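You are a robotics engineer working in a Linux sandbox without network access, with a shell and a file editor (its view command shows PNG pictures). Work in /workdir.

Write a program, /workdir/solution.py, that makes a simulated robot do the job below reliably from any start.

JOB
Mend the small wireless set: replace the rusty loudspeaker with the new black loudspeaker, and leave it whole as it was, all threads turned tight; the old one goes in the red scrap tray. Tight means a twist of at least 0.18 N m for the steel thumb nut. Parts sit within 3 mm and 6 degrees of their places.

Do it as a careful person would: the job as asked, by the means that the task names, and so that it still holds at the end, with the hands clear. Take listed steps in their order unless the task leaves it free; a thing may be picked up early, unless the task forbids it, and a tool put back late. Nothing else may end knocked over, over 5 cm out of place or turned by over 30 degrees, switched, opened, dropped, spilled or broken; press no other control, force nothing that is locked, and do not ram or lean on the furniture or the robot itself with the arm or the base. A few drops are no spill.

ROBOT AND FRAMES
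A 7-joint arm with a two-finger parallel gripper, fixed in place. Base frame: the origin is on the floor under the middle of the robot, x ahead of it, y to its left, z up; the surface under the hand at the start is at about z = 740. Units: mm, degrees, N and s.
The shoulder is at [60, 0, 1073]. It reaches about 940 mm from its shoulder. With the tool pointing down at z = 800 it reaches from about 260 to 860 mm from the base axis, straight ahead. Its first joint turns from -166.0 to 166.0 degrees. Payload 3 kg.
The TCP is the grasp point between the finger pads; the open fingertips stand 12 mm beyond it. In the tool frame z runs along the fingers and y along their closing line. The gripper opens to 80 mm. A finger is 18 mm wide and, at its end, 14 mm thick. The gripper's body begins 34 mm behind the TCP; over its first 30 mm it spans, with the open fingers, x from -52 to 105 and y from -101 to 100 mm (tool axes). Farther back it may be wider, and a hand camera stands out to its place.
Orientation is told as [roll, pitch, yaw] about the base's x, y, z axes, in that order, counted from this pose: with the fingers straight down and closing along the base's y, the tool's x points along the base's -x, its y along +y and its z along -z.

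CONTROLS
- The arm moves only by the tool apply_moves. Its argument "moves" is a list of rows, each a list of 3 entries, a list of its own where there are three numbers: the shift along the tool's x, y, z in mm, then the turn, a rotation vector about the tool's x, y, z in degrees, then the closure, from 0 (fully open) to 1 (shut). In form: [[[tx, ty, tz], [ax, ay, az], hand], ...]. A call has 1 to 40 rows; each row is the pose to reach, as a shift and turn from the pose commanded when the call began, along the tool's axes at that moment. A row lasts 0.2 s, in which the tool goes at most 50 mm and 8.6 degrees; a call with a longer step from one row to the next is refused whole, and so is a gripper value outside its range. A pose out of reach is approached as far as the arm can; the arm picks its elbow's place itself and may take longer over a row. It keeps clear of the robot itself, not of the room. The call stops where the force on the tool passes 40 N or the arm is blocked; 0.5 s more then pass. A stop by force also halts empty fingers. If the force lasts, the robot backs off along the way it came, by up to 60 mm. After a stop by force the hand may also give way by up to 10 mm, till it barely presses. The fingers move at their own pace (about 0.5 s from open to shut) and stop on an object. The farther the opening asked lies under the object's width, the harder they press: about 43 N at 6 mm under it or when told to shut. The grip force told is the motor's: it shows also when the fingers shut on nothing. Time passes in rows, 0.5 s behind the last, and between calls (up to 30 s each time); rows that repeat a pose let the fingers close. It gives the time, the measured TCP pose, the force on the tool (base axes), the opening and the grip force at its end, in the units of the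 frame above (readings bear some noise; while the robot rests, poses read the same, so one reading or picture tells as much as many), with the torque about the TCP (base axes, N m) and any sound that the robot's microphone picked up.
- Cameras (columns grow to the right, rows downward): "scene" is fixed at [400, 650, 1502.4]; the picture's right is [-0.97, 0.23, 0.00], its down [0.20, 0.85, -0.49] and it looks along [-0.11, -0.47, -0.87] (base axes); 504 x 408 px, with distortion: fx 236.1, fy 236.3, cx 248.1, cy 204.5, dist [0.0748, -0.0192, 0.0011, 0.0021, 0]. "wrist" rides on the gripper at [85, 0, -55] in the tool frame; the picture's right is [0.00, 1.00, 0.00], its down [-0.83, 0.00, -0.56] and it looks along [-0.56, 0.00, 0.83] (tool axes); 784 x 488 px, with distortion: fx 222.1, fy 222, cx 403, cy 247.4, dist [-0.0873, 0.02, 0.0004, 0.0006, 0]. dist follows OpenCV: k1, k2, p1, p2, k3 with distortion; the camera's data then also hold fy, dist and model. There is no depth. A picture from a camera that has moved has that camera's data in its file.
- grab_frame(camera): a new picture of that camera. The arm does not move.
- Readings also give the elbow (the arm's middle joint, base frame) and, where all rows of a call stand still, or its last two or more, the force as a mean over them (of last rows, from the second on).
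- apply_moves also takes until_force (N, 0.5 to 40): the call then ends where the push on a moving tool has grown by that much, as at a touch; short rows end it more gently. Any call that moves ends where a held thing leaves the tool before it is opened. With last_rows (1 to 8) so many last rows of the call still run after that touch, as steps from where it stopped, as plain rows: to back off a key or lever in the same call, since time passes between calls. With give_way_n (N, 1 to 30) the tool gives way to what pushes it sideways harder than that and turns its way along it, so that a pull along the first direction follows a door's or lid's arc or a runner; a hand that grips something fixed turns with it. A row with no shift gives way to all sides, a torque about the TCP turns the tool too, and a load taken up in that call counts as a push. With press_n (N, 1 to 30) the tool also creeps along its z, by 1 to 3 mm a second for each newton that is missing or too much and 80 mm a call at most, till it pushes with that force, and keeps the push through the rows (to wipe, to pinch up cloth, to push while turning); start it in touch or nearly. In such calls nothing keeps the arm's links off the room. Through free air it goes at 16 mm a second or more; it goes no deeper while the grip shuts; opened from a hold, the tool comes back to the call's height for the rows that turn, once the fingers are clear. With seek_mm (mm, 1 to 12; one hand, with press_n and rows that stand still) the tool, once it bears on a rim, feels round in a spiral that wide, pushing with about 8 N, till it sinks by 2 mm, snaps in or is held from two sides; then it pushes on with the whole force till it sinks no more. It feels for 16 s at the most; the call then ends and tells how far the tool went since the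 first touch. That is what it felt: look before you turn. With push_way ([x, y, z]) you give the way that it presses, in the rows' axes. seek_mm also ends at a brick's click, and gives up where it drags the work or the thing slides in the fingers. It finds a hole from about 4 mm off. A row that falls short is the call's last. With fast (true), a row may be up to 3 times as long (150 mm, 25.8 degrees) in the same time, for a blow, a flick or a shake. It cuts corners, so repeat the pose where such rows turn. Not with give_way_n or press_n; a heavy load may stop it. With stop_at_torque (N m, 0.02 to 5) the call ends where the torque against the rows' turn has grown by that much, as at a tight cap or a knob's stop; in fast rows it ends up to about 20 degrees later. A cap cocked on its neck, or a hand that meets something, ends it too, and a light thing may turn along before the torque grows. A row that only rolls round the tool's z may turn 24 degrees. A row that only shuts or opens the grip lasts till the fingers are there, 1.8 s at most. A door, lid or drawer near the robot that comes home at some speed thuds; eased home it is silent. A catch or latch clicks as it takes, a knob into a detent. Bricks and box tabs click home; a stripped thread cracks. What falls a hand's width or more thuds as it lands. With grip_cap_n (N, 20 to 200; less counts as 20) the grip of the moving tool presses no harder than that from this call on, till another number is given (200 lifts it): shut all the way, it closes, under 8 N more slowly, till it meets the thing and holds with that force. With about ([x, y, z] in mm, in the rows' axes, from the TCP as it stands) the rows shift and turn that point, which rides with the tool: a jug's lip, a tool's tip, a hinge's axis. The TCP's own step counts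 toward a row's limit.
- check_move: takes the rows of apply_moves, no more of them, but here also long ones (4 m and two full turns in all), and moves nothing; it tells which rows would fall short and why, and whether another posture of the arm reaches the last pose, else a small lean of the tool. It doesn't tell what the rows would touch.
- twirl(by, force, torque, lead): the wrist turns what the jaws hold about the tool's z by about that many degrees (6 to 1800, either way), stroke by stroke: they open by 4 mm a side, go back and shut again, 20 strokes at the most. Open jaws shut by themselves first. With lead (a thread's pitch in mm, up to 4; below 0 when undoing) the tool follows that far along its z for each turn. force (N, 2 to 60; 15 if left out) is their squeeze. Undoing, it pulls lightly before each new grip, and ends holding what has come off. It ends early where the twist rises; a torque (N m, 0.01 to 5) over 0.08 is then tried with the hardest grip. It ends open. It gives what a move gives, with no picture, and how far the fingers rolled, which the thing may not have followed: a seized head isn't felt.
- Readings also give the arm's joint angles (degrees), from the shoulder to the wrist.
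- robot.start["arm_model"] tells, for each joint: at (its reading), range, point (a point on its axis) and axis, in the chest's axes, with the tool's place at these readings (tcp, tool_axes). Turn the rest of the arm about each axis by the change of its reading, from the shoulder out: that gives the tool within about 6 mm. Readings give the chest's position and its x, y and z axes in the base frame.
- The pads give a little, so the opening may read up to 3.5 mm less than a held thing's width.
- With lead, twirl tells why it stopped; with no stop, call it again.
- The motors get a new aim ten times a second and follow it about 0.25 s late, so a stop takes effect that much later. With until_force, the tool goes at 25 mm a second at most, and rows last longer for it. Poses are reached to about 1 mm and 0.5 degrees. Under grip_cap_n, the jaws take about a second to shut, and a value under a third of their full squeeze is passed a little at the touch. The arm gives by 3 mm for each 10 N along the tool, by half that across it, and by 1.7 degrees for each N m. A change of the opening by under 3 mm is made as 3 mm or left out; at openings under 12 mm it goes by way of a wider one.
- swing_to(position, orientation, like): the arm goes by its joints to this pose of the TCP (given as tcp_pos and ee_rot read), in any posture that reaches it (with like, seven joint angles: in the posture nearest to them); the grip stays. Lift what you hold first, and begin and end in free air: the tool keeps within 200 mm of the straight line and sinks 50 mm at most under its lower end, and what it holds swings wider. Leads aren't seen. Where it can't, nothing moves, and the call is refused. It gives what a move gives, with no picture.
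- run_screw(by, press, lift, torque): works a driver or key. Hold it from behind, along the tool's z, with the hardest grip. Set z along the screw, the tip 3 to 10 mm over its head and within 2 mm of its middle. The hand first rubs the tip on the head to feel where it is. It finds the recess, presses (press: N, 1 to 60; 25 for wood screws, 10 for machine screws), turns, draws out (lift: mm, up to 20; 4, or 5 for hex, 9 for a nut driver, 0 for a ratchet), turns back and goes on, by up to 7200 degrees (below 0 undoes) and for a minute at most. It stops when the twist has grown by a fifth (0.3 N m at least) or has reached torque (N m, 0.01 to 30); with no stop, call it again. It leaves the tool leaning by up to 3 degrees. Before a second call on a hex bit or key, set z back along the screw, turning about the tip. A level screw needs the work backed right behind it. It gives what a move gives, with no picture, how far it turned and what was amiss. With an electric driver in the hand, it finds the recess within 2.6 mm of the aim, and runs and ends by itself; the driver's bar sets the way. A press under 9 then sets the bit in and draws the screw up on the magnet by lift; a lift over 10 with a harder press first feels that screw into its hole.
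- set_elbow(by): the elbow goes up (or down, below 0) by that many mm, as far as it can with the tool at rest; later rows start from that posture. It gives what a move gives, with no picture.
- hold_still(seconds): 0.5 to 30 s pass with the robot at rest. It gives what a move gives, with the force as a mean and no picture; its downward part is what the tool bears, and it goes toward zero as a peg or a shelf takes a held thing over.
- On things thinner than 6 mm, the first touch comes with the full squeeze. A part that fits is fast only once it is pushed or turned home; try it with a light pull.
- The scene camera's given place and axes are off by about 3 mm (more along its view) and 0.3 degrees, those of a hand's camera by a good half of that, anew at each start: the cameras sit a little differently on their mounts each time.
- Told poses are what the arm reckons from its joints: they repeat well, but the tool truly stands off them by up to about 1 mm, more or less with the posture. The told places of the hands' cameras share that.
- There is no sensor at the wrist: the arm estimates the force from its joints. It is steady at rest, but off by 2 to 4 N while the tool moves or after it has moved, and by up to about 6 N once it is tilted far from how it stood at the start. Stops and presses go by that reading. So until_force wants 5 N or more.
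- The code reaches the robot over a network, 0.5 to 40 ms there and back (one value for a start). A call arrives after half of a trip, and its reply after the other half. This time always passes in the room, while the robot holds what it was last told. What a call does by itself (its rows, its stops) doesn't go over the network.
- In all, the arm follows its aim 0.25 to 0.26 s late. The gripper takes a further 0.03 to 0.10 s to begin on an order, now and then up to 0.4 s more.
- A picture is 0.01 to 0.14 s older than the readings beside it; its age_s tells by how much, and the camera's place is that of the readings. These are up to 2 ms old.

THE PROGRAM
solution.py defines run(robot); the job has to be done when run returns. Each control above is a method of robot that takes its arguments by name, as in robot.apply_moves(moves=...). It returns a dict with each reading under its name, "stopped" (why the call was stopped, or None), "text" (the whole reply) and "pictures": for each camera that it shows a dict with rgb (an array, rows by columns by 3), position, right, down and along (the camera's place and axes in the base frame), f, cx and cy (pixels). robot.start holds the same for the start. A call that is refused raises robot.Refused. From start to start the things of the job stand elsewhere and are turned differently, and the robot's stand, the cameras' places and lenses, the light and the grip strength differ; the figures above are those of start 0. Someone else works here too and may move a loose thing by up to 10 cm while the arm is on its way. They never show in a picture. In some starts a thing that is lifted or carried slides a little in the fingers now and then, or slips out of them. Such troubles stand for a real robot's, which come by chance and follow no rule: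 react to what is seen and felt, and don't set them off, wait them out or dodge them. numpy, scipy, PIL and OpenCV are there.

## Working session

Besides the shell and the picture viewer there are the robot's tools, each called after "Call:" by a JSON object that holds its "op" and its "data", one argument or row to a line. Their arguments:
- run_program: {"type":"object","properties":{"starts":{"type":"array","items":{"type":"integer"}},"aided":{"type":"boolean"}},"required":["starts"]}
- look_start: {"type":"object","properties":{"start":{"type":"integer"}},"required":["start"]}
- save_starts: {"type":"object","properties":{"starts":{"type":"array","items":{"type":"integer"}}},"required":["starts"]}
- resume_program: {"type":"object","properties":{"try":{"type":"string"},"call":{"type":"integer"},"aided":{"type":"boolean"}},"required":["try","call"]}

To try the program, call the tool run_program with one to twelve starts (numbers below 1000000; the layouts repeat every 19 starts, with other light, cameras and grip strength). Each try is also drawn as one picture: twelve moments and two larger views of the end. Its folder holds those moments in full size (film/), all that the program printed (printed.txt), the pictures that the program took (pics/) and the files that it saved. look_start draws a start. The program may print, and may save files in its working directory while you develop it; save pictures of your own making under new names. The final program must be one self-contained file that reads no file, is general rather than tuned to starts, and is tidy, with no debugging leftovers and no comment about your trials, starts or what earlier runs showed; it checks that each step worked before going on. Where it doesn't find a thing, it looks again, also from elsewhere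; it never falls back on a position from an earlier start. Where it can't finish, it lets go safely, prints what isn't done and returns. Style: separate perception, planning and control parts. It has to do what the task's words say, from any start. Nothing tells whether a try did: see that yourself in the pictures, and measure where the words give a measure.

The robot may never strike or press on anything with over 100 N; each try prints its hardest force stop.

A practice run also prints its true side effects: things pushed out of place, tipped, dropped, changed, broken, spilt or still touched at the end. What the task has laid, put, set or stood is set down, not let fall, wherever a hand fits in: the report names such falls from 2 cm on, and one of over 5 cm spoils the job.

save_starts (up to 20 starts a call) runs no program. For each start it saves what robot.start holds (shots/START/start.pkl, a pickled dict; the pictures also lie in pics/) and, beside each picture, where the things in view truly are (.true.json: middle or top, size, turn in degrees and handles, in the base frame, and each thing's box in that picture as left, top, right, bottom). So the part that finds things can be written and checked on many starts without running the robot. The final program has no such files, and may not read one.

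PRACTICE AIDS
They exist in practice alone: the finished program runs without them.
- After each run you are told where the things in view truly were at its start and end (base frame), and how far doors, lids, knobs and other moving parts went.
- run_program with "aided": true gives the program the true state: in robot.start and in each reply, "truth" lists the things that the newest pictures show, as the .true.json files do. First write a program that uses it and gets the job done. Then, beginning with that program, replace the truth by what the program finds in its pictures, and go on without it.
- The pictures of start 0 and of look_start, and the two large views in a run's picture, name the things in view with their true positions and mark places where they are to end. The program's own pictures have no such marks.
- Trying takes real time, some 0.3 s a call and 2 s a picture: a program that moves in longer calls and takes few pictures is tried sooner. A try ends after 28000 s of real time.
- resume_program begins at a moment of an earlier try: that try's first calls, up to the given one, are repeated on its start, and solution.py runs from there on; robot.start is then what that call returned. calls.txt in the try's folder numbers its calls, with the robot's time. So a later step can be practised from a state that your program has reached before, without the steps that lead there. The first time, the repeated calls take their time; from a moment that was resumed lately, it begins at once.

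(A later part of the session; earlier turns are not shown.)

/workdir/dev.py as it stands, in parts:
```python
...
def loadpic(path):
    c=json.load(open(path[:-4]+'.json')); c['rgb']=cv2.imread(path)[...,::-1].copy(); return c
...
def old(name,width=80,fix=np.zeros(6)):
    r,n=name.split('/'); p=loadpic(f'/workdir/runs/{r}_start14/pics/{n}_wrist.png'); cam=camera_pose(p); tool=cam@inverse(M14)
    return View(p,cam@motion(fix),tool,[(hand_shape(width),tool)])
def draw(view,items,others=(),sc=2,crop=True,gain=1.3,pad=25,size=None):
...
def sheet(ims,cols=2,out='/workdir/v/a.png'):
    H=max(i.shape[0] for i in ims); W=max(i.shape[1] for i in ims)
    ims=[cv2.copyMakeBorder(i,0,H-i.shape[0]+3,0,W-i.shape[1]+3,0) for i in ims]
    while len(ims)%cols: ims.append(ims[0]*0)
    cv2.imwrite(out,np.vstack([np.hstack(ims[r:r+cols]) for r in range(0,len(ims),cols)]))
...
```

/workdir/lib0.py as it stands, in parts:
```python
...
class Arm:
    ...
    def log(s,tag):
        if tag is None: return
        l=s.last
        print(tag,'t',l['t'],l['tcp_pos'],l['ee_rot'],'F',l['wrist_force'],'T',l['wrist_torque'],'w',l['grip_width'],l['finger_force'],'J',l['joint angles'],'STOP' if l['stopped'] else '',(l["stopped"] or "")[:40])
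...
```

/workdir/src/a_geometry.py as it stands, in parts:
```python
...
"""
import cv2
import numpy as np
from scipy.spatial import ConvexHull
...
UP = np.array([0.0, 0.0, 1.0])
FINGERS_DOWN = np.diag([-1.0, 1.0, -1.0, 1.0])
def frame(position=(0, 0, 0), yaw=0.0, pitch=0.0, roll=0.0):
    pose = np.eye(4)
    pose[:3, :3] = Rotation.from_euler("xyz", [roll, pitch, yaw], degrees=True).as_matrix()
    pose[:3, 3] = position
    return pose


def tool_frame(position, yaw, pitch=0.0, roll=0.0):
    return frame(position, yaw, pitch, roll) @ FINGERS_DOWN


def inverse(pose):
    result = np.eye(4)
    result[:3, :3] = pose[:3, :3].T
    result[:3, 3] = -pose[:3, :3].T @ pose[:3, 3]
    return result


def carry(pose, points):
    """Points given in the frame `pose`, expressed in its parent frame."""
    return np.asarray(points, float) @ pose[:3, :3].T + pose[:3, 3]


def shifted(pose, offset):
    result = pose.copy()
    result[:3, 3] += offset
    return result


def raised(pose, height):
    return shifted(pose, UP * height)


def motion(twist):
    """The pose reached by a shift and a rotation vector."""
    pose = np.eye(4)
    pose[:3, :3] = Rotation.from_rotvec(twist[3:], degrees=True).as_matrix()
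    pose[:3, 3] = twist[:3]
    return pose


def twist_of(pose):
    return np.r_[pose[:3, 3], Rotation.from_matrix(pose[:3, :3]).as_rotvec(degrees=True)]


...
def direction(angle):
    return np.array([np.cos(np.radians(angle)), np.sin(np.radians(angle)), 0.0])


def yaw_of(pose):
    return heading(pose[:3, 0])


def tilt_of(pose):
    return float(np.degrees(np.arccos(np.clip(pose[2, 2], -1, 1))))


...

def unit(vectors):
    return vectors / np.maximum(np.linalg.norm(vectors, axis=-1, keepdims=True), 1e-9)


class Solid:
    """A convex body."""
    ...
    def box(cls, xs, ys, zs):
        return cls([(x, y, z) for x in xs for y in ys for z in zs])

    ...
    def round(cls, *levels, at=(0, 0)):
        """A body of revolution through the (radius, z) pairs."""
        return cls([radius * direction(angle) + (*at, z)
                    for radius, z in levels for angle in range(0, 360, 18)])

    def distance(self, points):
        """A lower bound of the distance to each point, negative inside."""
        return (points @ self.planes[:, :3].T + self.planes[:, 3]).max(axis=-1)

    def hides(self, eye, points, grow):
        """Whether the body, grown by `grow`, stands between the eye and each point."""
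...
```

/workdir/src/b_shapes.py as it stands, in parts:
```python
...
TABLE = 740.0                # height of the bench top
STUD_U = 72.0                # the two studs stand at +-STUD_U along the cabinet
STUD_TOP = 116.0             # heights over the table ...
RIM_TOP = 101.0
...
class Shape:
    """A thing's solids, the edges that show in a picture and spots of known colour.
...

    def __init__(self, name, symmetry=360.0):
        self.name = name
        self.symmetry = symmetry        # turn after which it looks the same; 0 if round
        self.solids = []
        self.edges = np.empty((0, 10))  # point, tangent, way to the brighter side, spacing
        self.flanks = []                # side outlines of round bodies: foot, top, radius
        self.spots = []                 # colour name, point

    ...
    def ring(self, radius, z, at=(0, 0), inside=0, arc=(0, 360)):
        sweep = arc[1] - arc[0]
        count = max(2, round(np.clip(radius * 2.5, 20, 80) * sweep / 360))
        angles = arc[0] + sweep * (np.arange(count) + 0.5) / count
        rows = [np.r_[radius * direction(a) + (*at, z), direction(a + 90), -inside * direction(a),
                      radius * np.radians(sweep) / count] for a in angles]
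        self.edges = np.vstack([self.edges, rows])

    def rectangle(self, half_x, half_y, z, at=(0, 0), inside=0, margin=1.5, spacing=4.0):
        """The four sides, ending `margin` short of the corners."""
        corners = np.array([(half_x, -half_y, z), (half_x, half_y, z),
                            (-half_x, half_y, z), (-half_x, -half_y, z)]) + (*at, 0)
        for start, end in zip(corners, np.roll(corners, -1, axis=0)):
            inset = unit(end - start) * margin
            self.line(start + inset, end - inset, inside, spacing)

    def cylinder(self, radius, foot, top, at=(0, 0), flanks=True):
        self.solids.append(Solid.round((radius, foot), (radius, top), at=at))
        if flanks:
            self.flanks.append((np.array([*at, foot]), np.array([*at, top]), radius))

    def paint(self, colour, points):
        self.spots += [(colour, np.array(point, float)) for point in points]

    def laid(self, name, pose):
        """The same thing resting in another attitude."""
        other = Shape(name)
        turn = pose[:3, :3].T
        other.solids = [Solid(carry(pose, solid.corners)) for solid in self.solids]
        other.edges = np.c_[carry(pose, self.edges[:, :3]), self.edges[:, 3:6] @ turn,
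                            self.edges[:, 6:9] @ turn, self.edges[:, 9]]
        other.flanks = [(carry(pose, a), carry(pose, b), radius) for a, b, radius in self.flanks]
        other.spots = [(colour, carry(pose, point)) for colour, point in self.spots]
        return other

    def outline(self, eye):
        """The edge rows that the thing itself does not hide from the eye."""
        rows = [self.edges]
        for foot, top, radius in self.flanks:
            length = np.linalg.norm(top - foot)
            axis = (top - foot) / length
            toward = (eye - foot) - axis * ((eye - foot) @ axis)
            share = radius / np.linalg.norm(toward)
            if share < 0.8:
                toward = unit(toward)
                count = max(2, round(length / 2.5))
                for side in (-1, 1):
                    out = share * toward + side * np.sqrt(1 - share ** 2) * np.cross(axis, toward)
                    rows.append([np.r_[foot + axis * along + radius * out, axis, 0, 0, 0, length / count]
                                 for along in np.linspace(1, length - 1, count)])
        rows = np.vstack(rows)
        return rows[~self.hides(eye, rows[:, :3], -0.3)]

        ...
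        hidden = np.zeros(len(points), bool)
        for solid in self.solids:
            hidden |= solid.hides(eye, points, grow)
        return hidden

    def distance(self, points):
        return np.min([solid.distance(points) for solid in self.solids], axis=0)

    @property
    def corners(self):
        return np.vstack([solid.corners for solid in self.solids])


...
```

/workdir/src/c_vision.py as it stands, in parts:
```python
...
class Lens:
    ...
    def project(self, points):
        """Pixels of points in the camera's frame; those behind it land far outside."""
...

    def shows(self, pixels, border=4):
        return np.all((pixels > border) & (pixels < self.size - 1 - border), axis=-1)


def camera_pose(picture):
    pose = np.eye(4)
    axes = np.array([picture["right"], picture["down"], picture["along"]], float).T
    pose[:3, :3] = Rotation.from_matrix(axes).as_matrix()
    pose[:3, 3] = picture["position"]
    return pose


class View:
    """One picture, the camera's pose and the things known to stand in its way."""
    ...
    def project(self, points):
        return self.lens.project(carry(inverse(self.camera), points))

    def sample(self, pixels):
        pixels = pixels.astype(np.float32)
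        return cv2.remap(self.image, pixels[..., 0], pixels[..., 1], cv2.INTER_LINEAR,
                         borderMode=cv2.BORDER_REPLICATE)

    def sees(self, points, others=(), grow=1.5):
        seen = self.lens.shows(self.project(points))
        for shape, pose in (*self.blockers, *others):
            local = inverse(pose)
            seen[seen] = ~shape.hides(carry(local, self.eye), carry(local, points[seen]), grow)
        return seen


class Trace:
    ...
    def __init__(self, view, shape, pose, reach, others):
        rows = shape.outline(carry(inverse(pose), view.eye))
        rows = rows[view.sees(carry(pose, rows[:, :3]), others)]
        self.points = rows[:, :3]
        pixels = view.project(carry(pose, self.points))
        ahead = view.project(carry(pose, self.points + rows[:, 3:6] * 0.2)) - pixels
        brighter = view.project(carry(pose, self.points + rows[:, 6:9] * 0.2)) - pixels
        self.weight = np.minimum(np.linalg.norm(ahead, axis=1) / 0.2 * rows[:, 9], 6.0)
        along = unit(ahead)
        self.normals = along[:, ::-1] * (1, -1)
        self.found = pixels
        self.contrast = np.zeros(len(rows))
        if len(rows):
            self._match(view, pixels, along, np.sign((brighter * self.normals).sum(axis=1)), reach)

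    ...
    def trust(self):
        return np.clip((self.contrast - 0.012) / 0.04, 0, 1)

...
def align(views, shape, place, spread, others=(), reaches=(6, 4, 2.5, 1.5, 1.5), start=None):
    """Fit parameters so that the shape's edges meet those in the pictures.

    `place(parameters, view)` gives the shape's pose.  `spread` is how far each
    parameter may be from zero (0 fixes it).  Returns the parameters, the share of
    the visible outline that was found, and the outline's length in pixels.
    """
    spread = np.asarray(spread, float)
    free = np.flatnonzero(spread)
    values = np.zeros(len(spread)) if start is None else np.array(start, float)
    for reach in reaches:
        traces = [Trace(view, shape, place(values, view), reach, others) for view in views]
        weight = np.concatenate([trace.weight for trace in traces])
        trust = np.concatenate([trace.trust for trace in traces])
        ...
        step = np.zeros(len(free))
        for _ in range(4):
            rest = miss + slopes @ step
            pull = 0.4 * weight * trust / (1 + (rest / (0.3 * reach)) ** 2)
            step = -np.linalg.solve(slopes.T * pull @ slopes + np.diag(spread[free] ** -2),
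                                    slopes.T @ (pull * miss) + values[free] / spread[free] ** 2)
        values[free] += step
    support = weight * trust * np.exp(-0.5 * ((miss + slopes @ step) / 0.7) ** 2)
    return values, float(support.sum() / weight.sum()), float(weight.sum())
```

View /workdir/v/a.png

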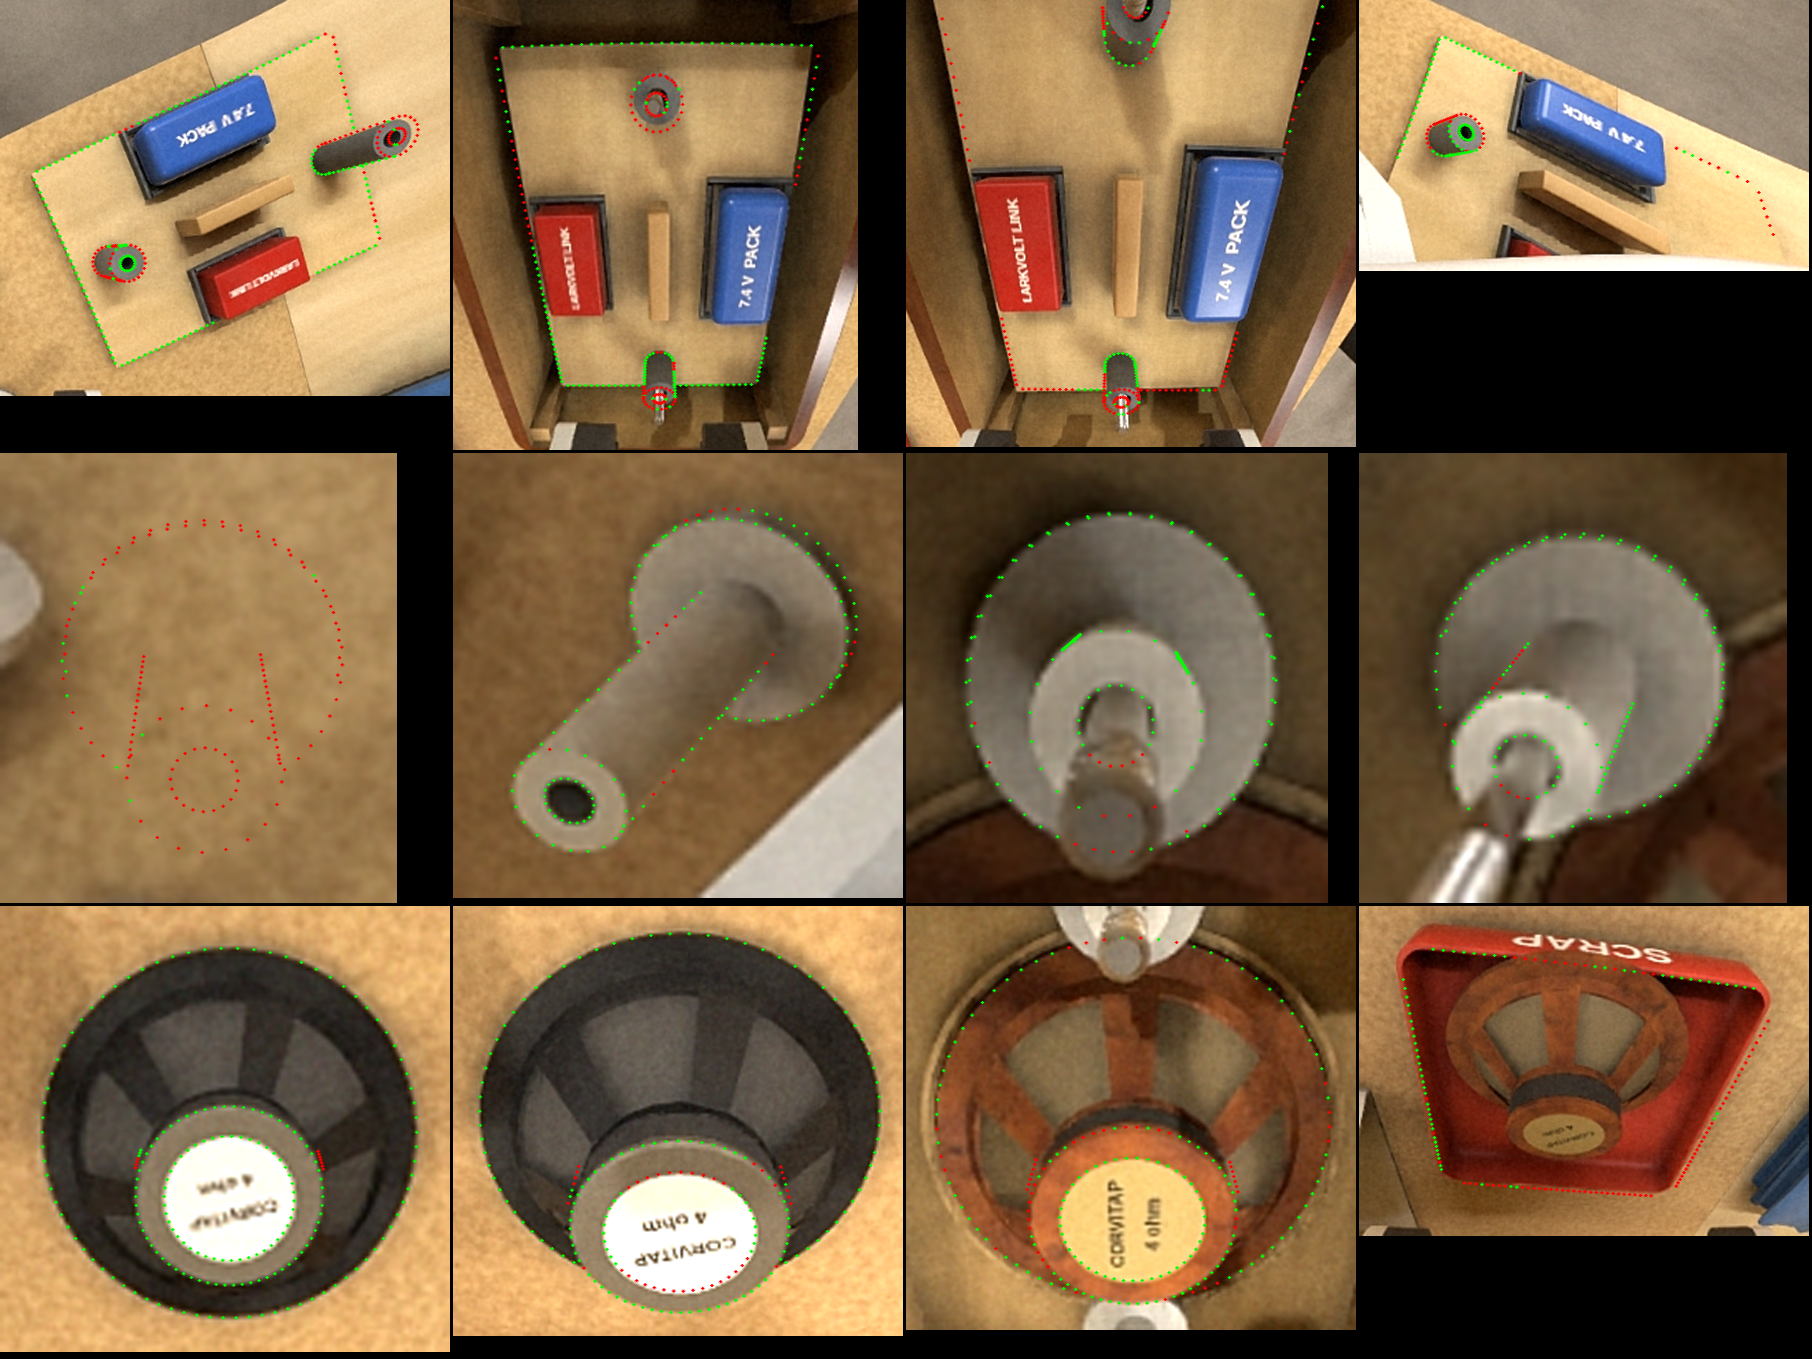

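```bash
cd /workdir; cat > t1.py <<'E'
from dev import *
def chroma(c):
    l=np.log(c+8); return np.stack([l[...,0]-l[...,1],l[...,2]-l[...,1]],-1)
import matplotlib; matplotlib.use('Agg'); import matplotlib.pyplot as plt
E
cat > t1.py <<'E'
from dev import *
def chroma(c):
    l=np.log(c+8); return np.stack([l[...,0]-l[...,1],l[...,2]-l[...,1]],-1)
def at(v,P): return v.sample(v.project(np.array(P,float))[None])[0]
for s in range(0,19):
    p=loadpic(f'shots/{s}/pics/000_wrist.png'); v=View(p,camera_pose(p)); v.image=cv2.GaussianBlur(v.image,(0,0),1.5)
    rz=np.array([-45,-90][s==14]); ex,ey=direction(rz),direction(rz+90); o=np.array([60,0,740.])
    def reg(a,b,z=740):
        P=np.array([o+ex*i+ey*j+UP*(z-740) for i in np.linspace(*a,12) for j in np.linspace(*b,12)]); px=v.project(P); ok=v.lens.shows(px)&(px[:,1]<300)
        if ok.sum()<10: return None
        c=at(v,P[ok]); return np.r_[np.median(chroma(c),0),np.log(np.median(c.mean(1)))]
    sh=-0 if s!=14 else 0
    cork=reg((-100,200),(330,430))
    if cork is None: continue
    out=[]
    for n,r in(('wood',reg((-520,-420),(330,430))),('green',reg((560,640),(330,430))),('floor',reg((-100,300),(200,260)))):
        out.append(f'{n} {r-cork}' if r is not None else n+' -')
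    print(s,cork,*out)
im=cv2.GaussianBlur(cv2.imread('runs/012_start14/pics/248_wrist.png')[...,::-1].astype(np.float32),(0,0),1)
def st(im,pts):
    ref=None
    for n,(x,y) in pts.items():
        c=im[y-1:y+2,x-1:x+2].mean((0,1)); f=np.r_[chroma(c),np.log(c.mean())]
        if ref is None: ref=f
        print('  ',n,c.round(),f-ref)
st(im,dict(cork=(200,330),nut=(248,288),nutside=(268,298),flange=(378,325),tube=(391,345),tubetop=(383,369),lying=(345,290),lyfl=(365,260),board=(450,170),blue=(520,115),red=(570,245),sleeve=(485,215),floor=(500,40),wood=(720,200),shirt=(740,380),shadow=(360,410),cab=(190,400)))
im=cv2.GaussianBlur(cv2.imread('runs/012_start14/pics/339_wrist.png')[...,::-1].astype(np.float32),(0,0),1)
st(im,dict(cork=(200,130),nut=(248,192),flange=(292,330),tube=(262,350),lying=(300,285),lyfl=(338,270),shadow=(180,330),osb=(750,400)))
E
python3 t1.py
```

```text
0 [ 0.21 -0.41  4.69] wood - green - floor [-0.15  0.29 -0.22]
1 [ 0.29 -0.46  4.66] wood - green [-0.42  0.17 -0.21] floor [-0.15  0.28 -0.53]
2 [ 0.23 -0.38  4.71] wood [-0.07  0.08  0.15] green - floor [-0.14  0.29 -0.27]
3 [ 0.19 -0.41  4.77] wood - green [-0.42  0.18 -0.27] floor [-0.12  0.27 -0.63]
4 [ 0.27 -0.46  4.76] wood - green [-0.1   0.06  0.06] floor [-0.14  0.29 -0.26]
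5 [ 0.26 -0.44  4.96] wood - green [-0.01  0.01 -0.06] floor [-0.14  0.3  -0.34]
6 [ 0.28 -0.46  4.81] wood - green - floor [-0.14  0.29 -0.29]
7 [ 0.26 -0.48  4.75] wood - green [-0.17  0.17 -0.32] floor [-0.13  0.29 -0.56]
8 [ 0.25 -0.45  4.65] wood - green [-0.43  0.17 -0.29] floor [-0.15  0.3  -0.3 ]
9 [ 0.24 -0.41  4.72] wood [-0.07  0.1   0.17] green - floor [-0.15  0.28 -0.37]
10 [ 0.25 -0.43  4.78] wood - green [-0.44  0.15 -0.38] floor [-0.15  0.29 -0.25]
11 [ 0.3  -0.51  4.59] wood - green [-0.03  0.01  0.27] floor [-0.15  0.29 -0.53]
12 [ 0.26 -0.45  4.47] wood - green [-0.2   0.09  0.08] floor [-0.16  0.3  -0.07]
13 [ 0.26 -0.44  4.8 ] wood - green [-0.3   0.13 -0.36] floor [-0.13  0.29 -0.59]
14 [ 0.15 -0.23  4.55] wood [-0.   -0.05  0.6 ] green [-0.06  0.04 -0.18] floor [-0.06  0.1  -0.18]
15 [ 0.21 -0.44  4.85] wood - green - floor [-0.12  0.28 -0.42]
16 [ 0.26 -0.42  4.8 ] wood [-0.09  0.1   0.19] green - floor [-0.14  0.28 -0.44]
17 [ 0.26 -0.44  4.74] wood - green [-0.42  0.16 -0.28] floor [-0.13  0.28 -0.58]
18 [ 0.25 -0.45  4.86] wood - green - floor [-0.13  0.29 -0.26]
   cork [141. 109.  68.] [0. 0. 0.]
   nut [99. 87. 71.] [-0.13  0.24 -0.21]
   nutside [54. 39. 23.] [ 0.03 -0.   -1.01]
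   flange [181. 171. 155.] [-0.19  0.34  0.46]
   tube [144. 128. 106.] [-0.13  0.26  0.17]
   tubetop [150. 137. 120.] [-0.16  0.31  0.25]
   lying [193. 180. 162.] [-0.18  0.33  0.52]
   lyfl [175. 159. 139.] [-0.15  0.31  0.4 ]
   board [180. 150. 104.] [-0.07  0.09  0.31]
   blue [ 52.  83. 147.] [-0.66  0.96 -0.12]
   red [153.  32.  20.] [ 1.14  0.08 -0.44]
   sleeve [100.  99.  94.] [-0.23  0.39 -0.08]
   floor [104.  94.  83.] [-0.16  0.31 -0.12]
   wood [190. 161. 116.] [-0.08  0.12  0.38]
   shirt [ 71.  88. 112.] [-0.43  0.66 -0.16]
   shadow [80. 51. 21.] [ 0.15 -0.28 -0.74]
   cab [54. 29. 11.] [ 0.29 -0.24 -1.22]
   cork [169. 133.  85.] [0. 0. 0.]
   nut [83. 72. 57.] [-0.1   0.21 -0.61]
   flange [125. 111.  91.] [-0.11  0.24 -0.17]
   tube [132. 112.  87.] [-0.07  0.18 -0.16]
   lying [205. 192. 170.] [-0.16  0.3   0.38]
   lyfl [178. 163. 141.] [-0.14  0.27  0.22]
   shadow [92. 61. 27.] [ 0.14 -0.26 -0.76]
   osb [139. 105.  60.] [ 0.04 -0.09 -0.24]
```

```bash
cd /workdir; df -h /workdir | tail -1; python3 - <<'E'
import re
s=open('src/b_shapes.py').read()
a=s.index('    def laid(self'); b=s.index('    def outline(self')
s=s[:a]+s[b:]
s=s[:s.index('    @property\n    def corners')]+'''    @cached_property
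    def corners(self):
        return np.vstack([solid.corners for solid in self.solids])

    @cached_property
    def cloud(self):
        """Points that fill the solids, for collision tests."""
        points = [self.corners]
        for solid in self.solids:
            axes = [np.linspace(low, high, max(3, int((high - low) / 8) + 2))
                    for low, high in zip(solid.corners.min(axis=0), solid.corners.max(axis=0))]
            lattice = np.stack(np.meshgrid(*axes), axis=-1).reshape(-1, 3)
            points.append(lattice[np.abs(solid.distance(lattice) + 4) < 4.1])
        return np.vstack(points)

    @cached_property
    def extent(self):
        return float(np.linalg.norm(self.corners, axis=1).max())

    def resting(self, tilt):
        """The pose in which it lies on a level surface at height 0, tipped by `tilt`."""
        pose = frame(pitch=tilt)
        return raised(pose, -carry(pose, self.corners)[:, 2].min())


def around(radius, z, count=8):
    return [radius * direction(360 * k / count) + UP * z for k in range(count)]


def grid(xs, ys, z):
    return [(x, y, z) for x in xs for y in ys]


def cabinet_shape(D={}):
    shape = Shape("cabinet", symmetry=180)
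    outer_u, outer_v, corner = D.get('ou',124.5), D.get('ov',89.5), D.get('cr',20.0)
    inner_u, inner_v = D.get('iu',115.0), D.get('iv',80.0)
    top = D.get('top',RIM_TOP)
    shape.rectangle(outer_u, outer_v, top, margin=corner, spacing=5)
    shape.rectangle(inner_u, inner_v, top, margin=4, spacing=5)
    for side in (-1, 1):
        shape.solids += [Solid.box((side * inner_u, side * outer_u), (-inner_v, inner_v), (0, top)),
                         Solid.box((-inner_u, inner_u), (side * inner_v, side * outer_v), (0, top))]
        shape.cylinder(3.0, 10, STUD_TOP, at=(side * STUD_U, 0), flanks=False)
    for angle in (0, 90, 180, 270):
        sign = np.sign(direction(angle + 45)[:2])
        shape.ring(corner, top, at=sign * (outer_u - corner, outer_v - corner), arc=(angle, angle + 90))
        shape.solids.append(Solid.box(sign[0] * np.array([104, 115]), sign[1] * np.array([69, 80]), (10, 96)))
    return shape


def cover_shape(D={}):
    shape = Shape("cover", symmetry=180)
    shape.solids.append(Solid.box((-113.5, 113.5), (-78.5, 78.5), (0, 4)))
    shape.cylinder(11.0, 4, 23, flanks=False)
    for u in np.arange(-6, 7) * D.get('pitch',15.0):
        for v in (-D.get('v',48), D.get('v',48)):
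            shape.rectangle(D.get('w',2.5), D.get('l',18), 4, at=(u, v), inside=-1, margin=1.5, spacing=8)
    return shape


def nut_shape(D={}):
    shape = Shape("nut", symmetry=0, tilts=(0, 48, 90, 180))
    shape.cylinder(D.get('r',13.0), D.get('z0',6), D.get('z1',15))
    shape.cylinder(D.get('c',7.5), 0, 6, flanks=False)
    shape.ring(D.get('r',13.0), D.get('z1',15))
    shape.ring(D.get('r',13.0), D.get('z0',6))
    shape.ring(D.get('c',7.5), 0)
    for z in (0, 15):
        shape.ring(D.get('h',3.2), z)
    shape.paint("grey", around(8, 15) + around(5.5, 0))
    return shape


def clamp_shape(D={}):
    shape = Shape("clamp", symmetry=0, tilts=(0, 104))
    t=D.get('t',4.0)
    shape.cylinder(D.get('R',19.0), 0, t, flanks=False)
    shape.cylinder(D.get('r',8.0), t, 48)
    shape.ring(D.get('R',19.0), t)
    shape.ring(D.get('R',19.0), 0)
    shape.ring(D.get('r',8.0), 48)
    for z in (0, 48):
        shape.ring(D.get('h',3.5), z, inside=0)
    shape.paint("grey", around(14, 4) + around(14, 0) + around(6, 48, 4) + around(8, 20, 6) + around(8, 36, 6))
    return shape


def shelf_shape(D={}):
    shape = Shape("shelf")
    shape.solids += [Solid.box((-92, 92), (-64, 64), (0, 4)),
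                     Solid.box((-28, 28), (-5, 5), (4, 30)),
                     Solid.box((-40, 40), (-63, -23), (4, 24)),
                     Solid.box((-33, 33), (24, 61), (4, 22))]
    shape.rectangle(D.get('hu',92), D.get('hv',64), 4)
    for side in (-1, 1):
        at = (side * D.get('su',STUD_U), 0)
        shape.cylinder(D.get('r',9.0), 4, 34, at=at)
        shape.ring(D.get('r',9.0), D.get('z',34), at=at)
        shape.ring(D.get('r',9.0), 4, at=at, inside=-1)
        shape.ring(D.get('h',3.5), D.get('z',34), at=at, inside=-1)
    shape.paint("blue", grid((-28, -14, 0, 14, 28), (-52, -34), 24))
    shape.paint("red", grid((-22, -11, 0, 11, 22), (34, 51), 22))
    return shape


def speaker_shape(name, colour, D={}):
    shape = Shape(name, symmetry=0)
    shape.cylinder(60.0, 0, 4, flanks=False)
    shape.solids.append(Solid.round((50, 4), (22, 30)))
    shape.cylinder(26.0, 30, 48, flanks=False)
    shape.ring(D.get('R',60.0), D.get('t',4))
    shape.ring(D.get('r',26.0), 48)
    shape.ring(D.get('l',18.0), 48, inside=1)
    shape.paint(colour, around(56, 4, 12) + around(22, 48))
    return shape


def tray_shape(D={}):
    shape = Shape("tray", symmetry=90)
    for side in (-1, 1):
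        shape.solids += [Solid.box((side * 76, side * 80), (-76, 76), (0, 28)),
                         Solid.box((-76, 76), (side * 76, side * 80), (0, 28))]
    shape.rectangle(D.get('h',80), D.get('h',80), 28, margin=14)
    shape.rectangle(D.get('h',80), D.get('h',80), 0, margin=14)
    shape.paint("red", grid((-66, -33, 0, 33, 66), (-66, 66), 4) + grid((-66, 66), (-33, 0, 33), 4))
    return shape


@lru_cache(maxsize=None)
def hand_shape(width):
    """The hand in the tool frame, with the fingers `width` apart."""
    shape = Shape("hand")
    fingertip = ((9, 0, 14.5, 12), (9, 0, 14.5, -6))
    finger = ((9, 3, 15, -6), (12, 10, 26.5, -24), (12, 0, 26.5, -34))
    palm = ((16, 95, -33.6), (18.3, 99, -37), (19.5, 103, -44), (31.6, 103, -100))
    for side in (-1, 1):
        for levels in (fingertip, finger):
            shape.solids.append(Solid([(x, side * (width / 2 + y), z) for half, inner, outer, z in levels
                                       for x in (-half, half) for y in (inner, outer)]))
    shape.solids += [Solid([(i * x, j * y, z) for x, y, z in palm for i in (-1, 1) for j in (-1, 1)]),
                     Solid.box((-52, -20), (-17, 17), (-83, -44))]
    return shape


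def camera_shape():
    """The hand camera and the wrist in the tool frame; neither shows in the camera's pictures."""
    shape = Shape("camera")
    shape.solids += [Solid([(x, y, z) for x, z in ((90, -47), (70, -60), (107, -70), (89, -82)) for y in (-17, 17)]),
                     Solid([(x, y, z) for x, z in ((20, -92), (20, -106), (80, -62), (80, -76)) for y in (-7, 7)]),
                     Solid.round((48, -100), (48, -200))]
    return shape


CABINET, COVER, NUT, CLAMP, SHELF = cabinet_shape(), cover_shape(), nut_shape(), clamp_shape(), shelf_shape()
OLD_SPEAKER, NEW_SPEAKER = speaker_shape("speaker", "rust"), speaker_shape("speaker", "grey")
TRAY, CAMERA = tray_shape(), camera_shape()


'''
s=s.replace('''    def __init__(self, name, symmetry=360.0):
        self.name = name
''','''    def __init__(self, name, symmetry=360.0, tilts=(0,)):
        self.name = name
        self.tilts = tilts              # the attitudes in which it can come to rest
''')
open('src/b_shapes.py','w').write(s)
s=open('src/a_geometry.py').read()
s=s.replace('import cv2\n','from functools import cached_property, lru_cache\n\nimport cv2\n')
s=s.replace('''def twist_of(pose):''','''def moved(pose, twist, pivot):
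    """The pose after a motion told in the frame `pivot`."""
    return pivot @ motion(twist) @ inverse(pivot) @ pose


def turned(pose, angle):
    """The pose turned about the vertical through its origin."""
    return moved(pose, (0, 0, 0, 0, 0, angle), frame(pose[:3, 3]))


def twist_of(pose):''')
s=s.replace('''def tilt_of(pose):''','''def tool_angles(pose):
    """Yaw, pitch and roll of a tool pose."""
    return Rotation.from_matrix((pose @ FINGERS_DOWN)[:3, :3]).as_euler("xyz", degrees=True)[::-1]


def tilt_of(pose):''')
s=s.replace('''def unit(vectors):''','''def ramp(value, zero, one):
    return np.clip((value - zero) / (one - zero), 0, 1)


def unit(vectors):''')
open('src/a_geometry.py','w').write(s)
s=open('src/c_vision.py').read()
s=s.replace('''    def sees(self, points, others=(), grow=1.5):''','''    def shows(self, points):
        """Whether each point lies in the picture and beside the hand's outline."""
        pixels = self.project(points)
        column, row = np.moveaxis(np.clip(pixels, 0, self.lens.size - 1).astype(int) // 4, -1, 0)
        return self.lens.shows(pixels) & self._clear[row, column]

    @cached_property
    def _clear(self):
        pixels = np.stack(np.meshgrid(*(np.arange(2, size + 4, 4.0) for size in self.lens.size)), axis=-1)
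        far = carry(self.camera, self.lens.rays(pixels).reshape(-1, 3) * 300)
        hidden = self._hidden(far, self.blockers, 2.0).reshape(pixels.shape[:2])
        return cv2.dilate(hidden.astype(np.uint8), np.ones((3, 3))) == 0

    def _hidden(self, points, things, grow):
        hidden = np.zeros(len(points), bool)
        for shape, pose in things:
            local = inverse(pose)
            hidden |= shape.hides(carry(local, self.eye), carry(local, points), grow)
        return hidden

    def sees(self, points, others=(), grow=1.2):
        """Whether each point lies in the picture with nothing in front of it."""''')
s=s.replace('''        for shape, pose in (*self.blockers, *others):
            local = inverse(pose)
            seen[seen] = ~shape.hides(carry(local, self.eye), carry(local, points[seen]), grow)
''','''        seen[seen] = ~self._hidden(points[seen], (*self.blockers, *others), grow)
''')
s=s.replace('''    def shows(self, pixels, border=4):''','''    def rays(self, pixels):
        flat = cv2.undistortPoints(((pixels - self.centre) / self.focus).reshape(-1, 1, 2), np.eye(3), self.distortion)
        return np.concatenate([flat, np.ones_like(flat[..., :1])], axis=-1).reshape(*pixels.shape[:-1], 3)

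    def shows(self, pixels, border=4):''')
s=s.replace("return np.clip((self.contrast - 0.012) / 0.04, 0, 1)","return ramp(self.contrast, 0.012, 0.052)")
s=s.replace('''        rows = rows[view.sees(carry(pose, rows[:, :3]), others)]
''','''        seen = view.sees(carry(pose, rows[:, :3]), others)
        self.shown = rows[seen, 9].sum() / max(rows[:, 9].sum(), 1.0)
        rows = rows[seen]
''')
s=s.replace("the visible outline that was found, and the outline's length in pixels.","the visible outline that was found, and the share of the outline that is visible.")
s=s.replace("float(support.sum() / weight.sum()), float(weight.sum())","float(support.sum() / weight.sum()), max(trace.shown for trace in traces)")
s+='''class Palette:
    """Colour classes, judged against the colour of the bench."""

    def __init__(self, bench_colours):
        self.bench = np.median(self.chroma(bench_colours), axis=0)

    @staticmethod
    def chroma(colours):
        logs = np.log(colours + 8.0)
        return logs[..., ::2] - logs[..., 1:2]

    def likeness(self, name, colours):
        red, blue = np.moveaxis(self.chroma(colours) - self.bench, -1, 0)
        return {"grey": lambda: ramp(blue, 0.10, 0.19) * ramp(blue, 0.7, 0.55) * ramp(red, -0.4, -0.32) * ramp(red, 0.15, 0.05),
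                "red": lambda: ramp(red, 0.4, 0.65) * ramp(blue, -0.15, 0.0),
                "rust": lambda: ramp(red, 0.1, 0.3),
                "blue": lambda: ramp(blue, 0.5, 0.7),
                "green": lambda: ramp(red, -0.2, -0.3) * ramp(blue, 0.36, 0.28),
                "bench": lambda: ramp(blue, 0.21, 0.16) * ramp(red, -0.2, -0.14) * ramp(red, 0.28, 0.2)}[name]()

    def agreement(self, views, shape, pose, others):
        """How well the shape's coloured spots are met, from 0 to 1."""
        marks = []
        points = np.array([point for _, point in shape.spots])
        for view in views:
            seen = view.sees(carry(pose, points), others) & ~shape.hides(carry(inverse(pose), view.eye), points, -0.5)
            pixels = view.project(carry(pose, points))[:, None] + np.array(grid((-1, 0, 1), (-1, 0, 1), 0))[:, :2]
            colours = view.sample(pixels).mean(axis=1)
            marks += [self.likeness(name, colours[k]) for k, (name, _) in enumerate(shape.spots) if seen[k]]
        return float(np.mean(marks)) if marks else 0.5


class Sighting:
    """A pose found for a thing, and a rating from 0 to 1 of how well the pictures bear it out."""

    def __init__(self, pose, rating):
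        self.pose, self.rating = pose, rating


class Finder:
    """Looks for one shape in some views."""

    LEVEL_STEP = 8.0

    def __init__(self, views, shape, palette=None, others=()):
        self.views, self.shape, self.palette, self.others = views, shape, palette, others

    def refine(self, pose, spread=None, pivot=None, reaches=(6, 4, 2.5, 1.5, 1.5)):
        """Fit the pose; unless told otherwise the thing may slide and turn on its level."""
        if spread is None:
            spread = (10, 10, 0, 0, 0, 10 if self.shape.symmetry or tilt_of(pose) % 179 > 5 else 0)
        pivot = frame(pose[:3, 3]) if pivot is None else pivot
        twist, support, shown = align(self.views, self.shape, lambda values, _: moved(pose, values, pivot),
                                      spread, self.others, reaches)
        pose = moved(pose, twist, pivot)
        rating = support * ramp(shown, 0.0, 0.3)
        if self.shape.spots and self.palette:
            rating *= 0.3 + 0.7 * ramp(self.palette.agreement(self.views, self.shape, pose, self.others), 0.1, 0.7)
        return Sighting(pose, float(rating))

    def search(self, pose, radius, turn=0.0):
        """The best sightings, first the best, within `radius` and `turn` of the pose."""
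        cell = float(np.clip(self.shape.extent / 55, 1.0, 2.5))
        step = min(np.degrees(2.5 * cell / self.shape.extent) * (3 if self.shape.extent < 60 else 1), 15)
        count = int(np.ceil(turn / step))
        poses = [turned(pose, angle) for angle in np.linspace(-turn, turn, 2 * count + 1)]
        guesses = [pose] + [guess for view in self.views for guess in self._sweep(view, poses, radius, cell)]
        return sorted((self.refine(guess) for guess in guesses), key=lambda sighting: -sighting.rating)

    def _sweep(self, view, poses, radius, cell, count=4):
        """Slide each pose over its level and return the places where edges and colours agree best."""
        centre = poses[0][:3, 3] * (1, 1, 0)
        reach, size = int(radius / cell), int(self.shape.extent / cell) + 12
        axis = np.arange(-reach - size, reach + size + 1) * cell
        ground = np.stack([*np.meshgrid(axis, axis), np.zeros((len(axis), len(axis)))], axis=-1) + centre
        layer = lru_cache(maxsize=None)(lambda level, kind: self._layer(view, ground + UP * level, kind))
        scores = np.zeros((len(poses), 2 * reach + 1, 2 * reach + 1), np.float32)
        for score, pose in zip(scores, poses):
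            for kind, points, values in self._features(view, pose):
                levels = np.round(points[:, 2] / self.LEVEL_STEP) * self.LEVEL_STEP
                rays = points - view.eye
                flat = points + rays * ((levels - points[:, 2]) / rays[:, 2])[:, None]
                cells = np.clip(np.round((flat - centre)[:, :2] / cell).astype(int) + size, 0, 2 * size)
                for level in np.unique(levels):
                    mine = levels == level
                    template = np.zeros((2 * size + 1, 2 * size + 1, values.shape[1]), np.float32)
                    np.add.at(template, (cells[mine, 1], cells[mine, 0]), values[mine])
                    score += cv2.matchTemplate(layer(level, kind), template, cv2.TM_CCORR)
        best, which = scores.max(axis=0), scores.argmax(axis=0)
        guesses = []
        for _ in range(count):
            row, column = np.unravel_index(best.argmax(), best.shape)
            guesses.append(shifted(poses[which[row, column]], ((column - reach) * cell, (row - reach) * cell, 0)))
            cv2.circle(best, (int(column), int(row)), 4, -9.0, -1)
        return guesses

    def _features(self, view, pose):
        """What a sweep compares: edge directions, edge signs and colours, each with its weight."""
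        eye = carry(inverse(pose), view.eye)
        rows = self.shape.outline(eye)
        points = carry(pose, rows[:, :3])
        rays = points - view.eye
        tangent, brighter = (rows[:, k:k + 3] @ pose[:3, :3].T for k in (3, 6))
        tangent, brighter = ((way - rays * way[:, 2:] / rays[:, 2:])[:, :2] for way in (tangent, brighter))
        weight = np.minimum(np.linalg.norm(tangent, axis=1), 1) * rows[:, 9]
        x, y = unit(tangent).T
        sign = np.sign(y * brighter[:, 0] - x * brighter[:, 1])
        values = np.c_[(y * y - x * x) * (sign == 0), -2 * x * y * (sign == 0), y * sign, -x * sign]
        yield "edges", points, values * (weight / weight.sum())[:, None]
        if self.shape.spots and self.palette:
            spots = [(name, point) for name, point in self.shape.spots]
            points = np.array([point for _, point in spots])
            seen = ~self.shape.hides(eye, points, -0.5)
            for colour in {name for name, _ in spots}:
                mine = seen & [name == colour for name, _ in spots]
                yield colour, carry(pose, points[mine]), np.full((mine.sum(), 1), 0.5 / max(seen.sum(), 1))

    def _layer(self, view, points, kind):
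        """The picture laid out on a level plane, as edge directions or as likeness to a colour."""
        colours = cv2.GaussianBlur(view.sample(view.project(points)), (0, 0), 0.8)
        shown = view.shows(points).astype(np.float32)
        if kind != "edges":
            return (self.palette.likeness(kind, colours) * shown).astype(np.float32)
        logs = np.log(colours + 15)
        x, y = (cv2.Sobel(logs, cv2.CV_32F, k, 1 - k) / 8 for k in (1, 0))
        parts = [(x * x - y * y).mean(axis=2), (2 * x * y).mean(axis=2), x.mean(axis=2), y.mean(axis=2),
                 (x * x + y * y).mean(axis=2)]
        first, second, along_x, along_y, energy = (cv2.GaussianBlur(part, (0, 0), 0.8) for part in parts)
        energy = energy + 0.035 ** 2
        return np.dstack([first / energy, second / energy, along_x / np.sqrt(energy),
                          along_y / np.sqrt(energy)]) * shown[..., None]


class WristCamera:
    """Turns the robot's replies into views and knows where the camera really sits on the hand."""

    def __init__(self, start):
        told = camera_pose(start["pictures"]["wrist"])
        self.told_mount = inverse(tool_frame(start["tcp_pos"], *start["ee_rot"][::-1])) @ told
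        self.mount = self.told_mount

    def view(self, reply):
        picture = reply["pictures"]["wrist"]
        tool = camera_pose(picture) @ inverse(self.told_mount)
        tool[:3, 3] = reply["tcp_pos"]
        return View(picture, tool @ self.mount, tool, [(hand_shape(round(reply["grip_width"])), tool)])

    def calibrate(self, views, shape, pose, others):
        """Correct the mount from views of one thing at rest; returns the thing's sighting."""
        pivot = frame(pose[:3, 3])

        def place(values, view):
            return moved(moved(pose, values[:6], pivot), values[6:], view.camera)

        spread = (10, 10, 0.3, 0.02, 0.02, 5, 3, 3, 4, 0.3, 0.3, 0.3)
        values, support, _ = align(views, shape, place, spread, others, reaches=(8, 6, 4, 2.5, 1.5, 1.5))
        self.mount = self.mount @ inverse(motion(values[6:]))
        for view in views:
            view.camera = view.tool @ self.mount
        return Sighting(moved(pose, values[:6], pivot), support)


def label_yaw(view, pose):
    """The direction of the writing on a loudspeaker's label, whose longer line is the upper one."""
    axis = np.arange(-16, 16.01, 0.25)
    x, y = np.meshgrid(axis, axis)
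    points = np.stack([x, y, np.zeros_like(x)], axis=-1) + carry(pose, (0, 0, 48))
    grey = view.sample(view.project(points)).mean(axis=2)
    inside = np.hypot(x, y) < 16
    ink = np.maximum(0.88 - grey / np.percentile(grey[inside], 75), 0)[inside]
    x, y = x[inside], y[inside]

    def sharpness(angle):
        across = y * np.cos(np.radians(angle)) - x * np.sin(np.radians(angle))
        rows = np.histogram(across, bins=128, range=(-16, 16), weights=ink)[0]
        return (cv2.GaussianBlur(rows, (0, 0), 3) ** 2).sum()

    angle = max(np.arange(0.25, 180, 0.5), key=sharpness)
    along, across = carry(frame(yaw=-angle), np.c_[x, y, 0 * x])[:, :2].T
    return angle if (ink * along ** 2 * np.sign(across)).sum() > 0 else angle - 180


class BenchMap:
    """Where the bench is bare, and where unknown things stand on it."""

    CELL = 5.0
    AXIS = np.arange(-1000, 1000, CELL)

    def __init__(self, views, palette, known):
        self.points = np.stack(np.broadcast_arrays(*np.meshgrid(self.AXIS, self.AXIS), TABLE), axis=-1)
        seen, plain, tan = (np.zeros(self.points.shape[:2]) for _ in range(3))
        for view in views:
            near = view.shows(self.points) & (np.linalg.norm(self.points - view.eye, axis=-1) < 800)
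            near[near] = view.sees(self.points[near], known, grow=10)
            colours = cv2.GaussianBlur(view.sample(view.project(self.points)), (0, 0), 0.7)
            bench = palette.likeness("bench", colours)
            seen += near
            tan += near * (bench > 0.5)
            plain += near * (bench + palette.likeness("green", colours) > 0.5)
        footprints = np.zeros(seen.shape, bool)
        for shape, pose in known:
            footprints |= self.footprint(shape, pose, 14)
        on_top = self._behind_front_edge(np.where(seen > 0, 2 * plain / np.maximum(seen, 1) - 1, 0))
        kernel = np.ones((2, 2), np.uint8)
        taken = cv2.morphologyEx(((seen > 0) & (plain <= 0.5 * seen)).astype(np.uint8), cv2.MORPH_OPEN, kernel) > 0
        self.bare = on_top & ~taken & (footprints | (seen > 0))
        self.mat = self.bare & (tan <= 0.5 * seen) & ~footprints
        self.cluttered = taken & (cv2.erode(on_top.astype(np.uint8), np.ones((7, 7))) > 0)

    def _behind_front_edge(self, plainness):
        """The side of the straight line, next to the robot, where floor gives way to bench."""
        near = (plainness != 0) & (np.linalg.norm(self.points[..., :2], axis=-1) < 800)
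        points, marks = self.points[near], plainness[near]
        edges = np.arange(100, 700, self.CELL)
        best = (-np.inf, 0, 0)
        for angle in np.arange(-90, 90, 0.5):
            sums = np.histogram(points @ direction(angle), bins=edges, weights=marks)[0]
            steps = np.convolve(sums, [1] * 6 + [-1] * 6, "same")
            best = max(best, (steps.max(), angle, edges[steps.argmax()]))
        self.facing = best[1]
        return self.points @ direction(self.facing) > best[2] + self.CELL

    def footprint(self, shape, pose, margin=0.0):
        mask = np.zeros(self.points.shape[:2], np.uint8)
        corners = (carry(pose, shape.corners)[:, :2] - self.AXIS[0]) / self.CELL
        hull = cv2.convexHull(np.round(corners).astype(np.int32))
        cv2.fillConvexPoly(mask, hull, 1)
        cv2.polylines(mask, [hull], True, 1, max(1, round(2 * margin / self.CELL)))
        return mask > 0


'''
open('src/c_vision.py','w').write(s)
E
cat > t1.py <<'E'
from dev import *
FIX=np.array([-1,-1.78,4.84,0.07,0.02,-0.08])
v=old('012/248',28,FIX); pal=Palette(v.image[300:340,150:220].reshape(-1,3))
ims=[]
def test(n,w,shape,pose,radius,turn):
    v=old(n,w,FIX); t=time.time(); S=Finder([v],shape,pal).search(pose,radius,turn)
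    print(n,shape.name,round(time.time()-t,2),[(s.pose[:2,3].round(),round(yaw_of(s.pose)),round(s.rating,2)) for s in S[:4]])
    ims.append(draw(v,[(shape,S[0].pose)],size=300,gain=1,pad=12)); return v,S
test('002/002',80,COVER,frame((600,-100,836),0),300,90)
v,S=test('002/002',80,NEW_SPEAKER,frame((600,0,740),0),300,0)
test('002/002',80,TRAY,frame((800,0,740),0),300,45)
test('012/248',28,CLAMP,frame((557,89,740)),130,0)
test('012/248',28,CLAMP,frame((557,89,740))@CLAMP.resting(104),130,180)
test('014/519',0,CLAMP,frame((557,89,740))@CLAMP.resting(104),130,180)
test('014/519',0,CLAMP,frame((557,89,740)),130,0)
test('012/248',28,NUT,frame((520,0,740)),130,0)
test('014/533',0,NUT,frame((520,0,740)),130,0)
test('014/533',0,NUT,frame((520,0,740))@NUT.resting(48),130,180)
test('012/248',28,SHELF,frame((500,160,740),0),130,180)
test('014/622',22,CABINET,frame((600,-160,740),-60),130,90)
v,S=test('010/150',80,OLD_SPEAKER,frame((661,-200,750),0),30,0); print(label_yaw(v,S[0].pose))
v,S=test('002/021',80,NEW_SPEAKER,frame((700,50,740),0),30,0); print(label_yaw(v,S[0].pose))
v,S=test('002/024',80,NEW_SPEAKER,frame((700,50,740),0),30,0); print(label_yaw(v,S[0].pose))
sheet(ims,5)
E
python3 t1.py
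```

```text
/dev/vda        252G  1.7G   80G   2% /
002/002 cover 0.78 [(array([ 660., -215.]), -81, 0.97), (array([ 658., -200.]), -81, 0.9), (array([ 663., -230.]), -81, 0.9), (array([ 656., -185.]), -81, 0.84)]
002/002 speaker 0.46 [(array([704.,  59.]), 0, 0.88), (array([704.,  59.]), 0, 0.88), (array([704.,  59.]), 0, 0.87), (array([704.,  59.]), 0, 0.87)]
002/002 tray 0.97 [(array([927., 109.]), 0, 0.92), (array([1036.,  -68.]), 3, 0.2), (array([1037., -196.]), 1, 0.19), (array([1036.,  -99.]), 0, 0.18)]
012/248 clamp 0.37 [(array([602.,  53.]), 0, 0.82), (array([530.,  44.]), 0, 0.3), (array([538.,  53.]), 0, 0.3), (array([530.,  49.]), 0, 0.25)]
012/248 clamp 2.4 [(array([524.,  60.]), 139, 0.88), (array([524.,  60.]), 139, 0.88), (array([524.,  60.]), 139, 0.88), (array([429.,  64.]), -81, 0.37)]
014/519 clamp 2.44 [(array([640.,  72.]), -21, 0.94), (array([640.,  72.]), -21, 0.94), (array([640.,  72.]), -21, 0.94), (array([640.,  72.]), -21, 0.94)]
014/519 clamp 0.38 [(array([433., -18.]), 0, 0.43), (array([434.,  69.]), 0, 0.28), (array([518.,  32.]), 0, 0.28), (array([523., -31.]), 0, 0.23)]
012/248 nut 0.12 [(array([518., -32.]), 0, 0.86), (array([517.,  28.]), 0, 0.75), (array([601.,  60.]), 0, 0.41), (array([600.,  60.]), 0, 0.41)]
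014/533 nut 0.15 [(array([519., -34.]), 0, 0.84), (array([519., -34.]), 0, 0.84), (array([515.,  25.]), 0, 0.49), (array([517.,  26.]), 0, 0.48)]
014/533 nut 0.96 [(array([511.,  31.]), -33, 0.86), (array([511.,  31.]), -33, 0.86), (array([510.,  22.]), 32, 0.58), (array([510.,  23.]), 24, 0.57)]
012/248 shelf 4.63 [(array([540., 230.]), -90, 0.55), (array([545., 230.]), -94, 0.3), (array([539., 236.]), -90, 0.29), (array([539., 223.]), -90, 0.28)]
014/622 cabinet 0.77 [(array([ 659., -214.]), -81, 0.86), (array([ 658., -204.]), -81, 0.74), (array([ 656., -193.]), -81, 0.68), (array([ 655., -183.]), -81, 0.63)]
010/150 speaker 0.1 [(array([ 662., -213.]), 0, 0.73), (array([ 662., -213.]), 0, 0.73), (array([ 662., -213.]), 0, 0.73), (array([ 663., -216.]), 0, 0.35)]
-80.25
002/021 speaker 0.1 [(array([706.,  61.]), 0, 0.93), (array([706.,  61.]), 0, 0.93), (array([706.,  61.]), 0, 0.93), (array([706.,  61.]), 0, 0.93)]
-75.75
002/024 speaker 0.1 [(array([706.,  61.]), 0, 0.84), (array([706.,  61.]), 0, 0.84), (array([706.,  61.]), 0, 0.84), (array([706.,  61.]), 0, 0.84)]
-74.75
```

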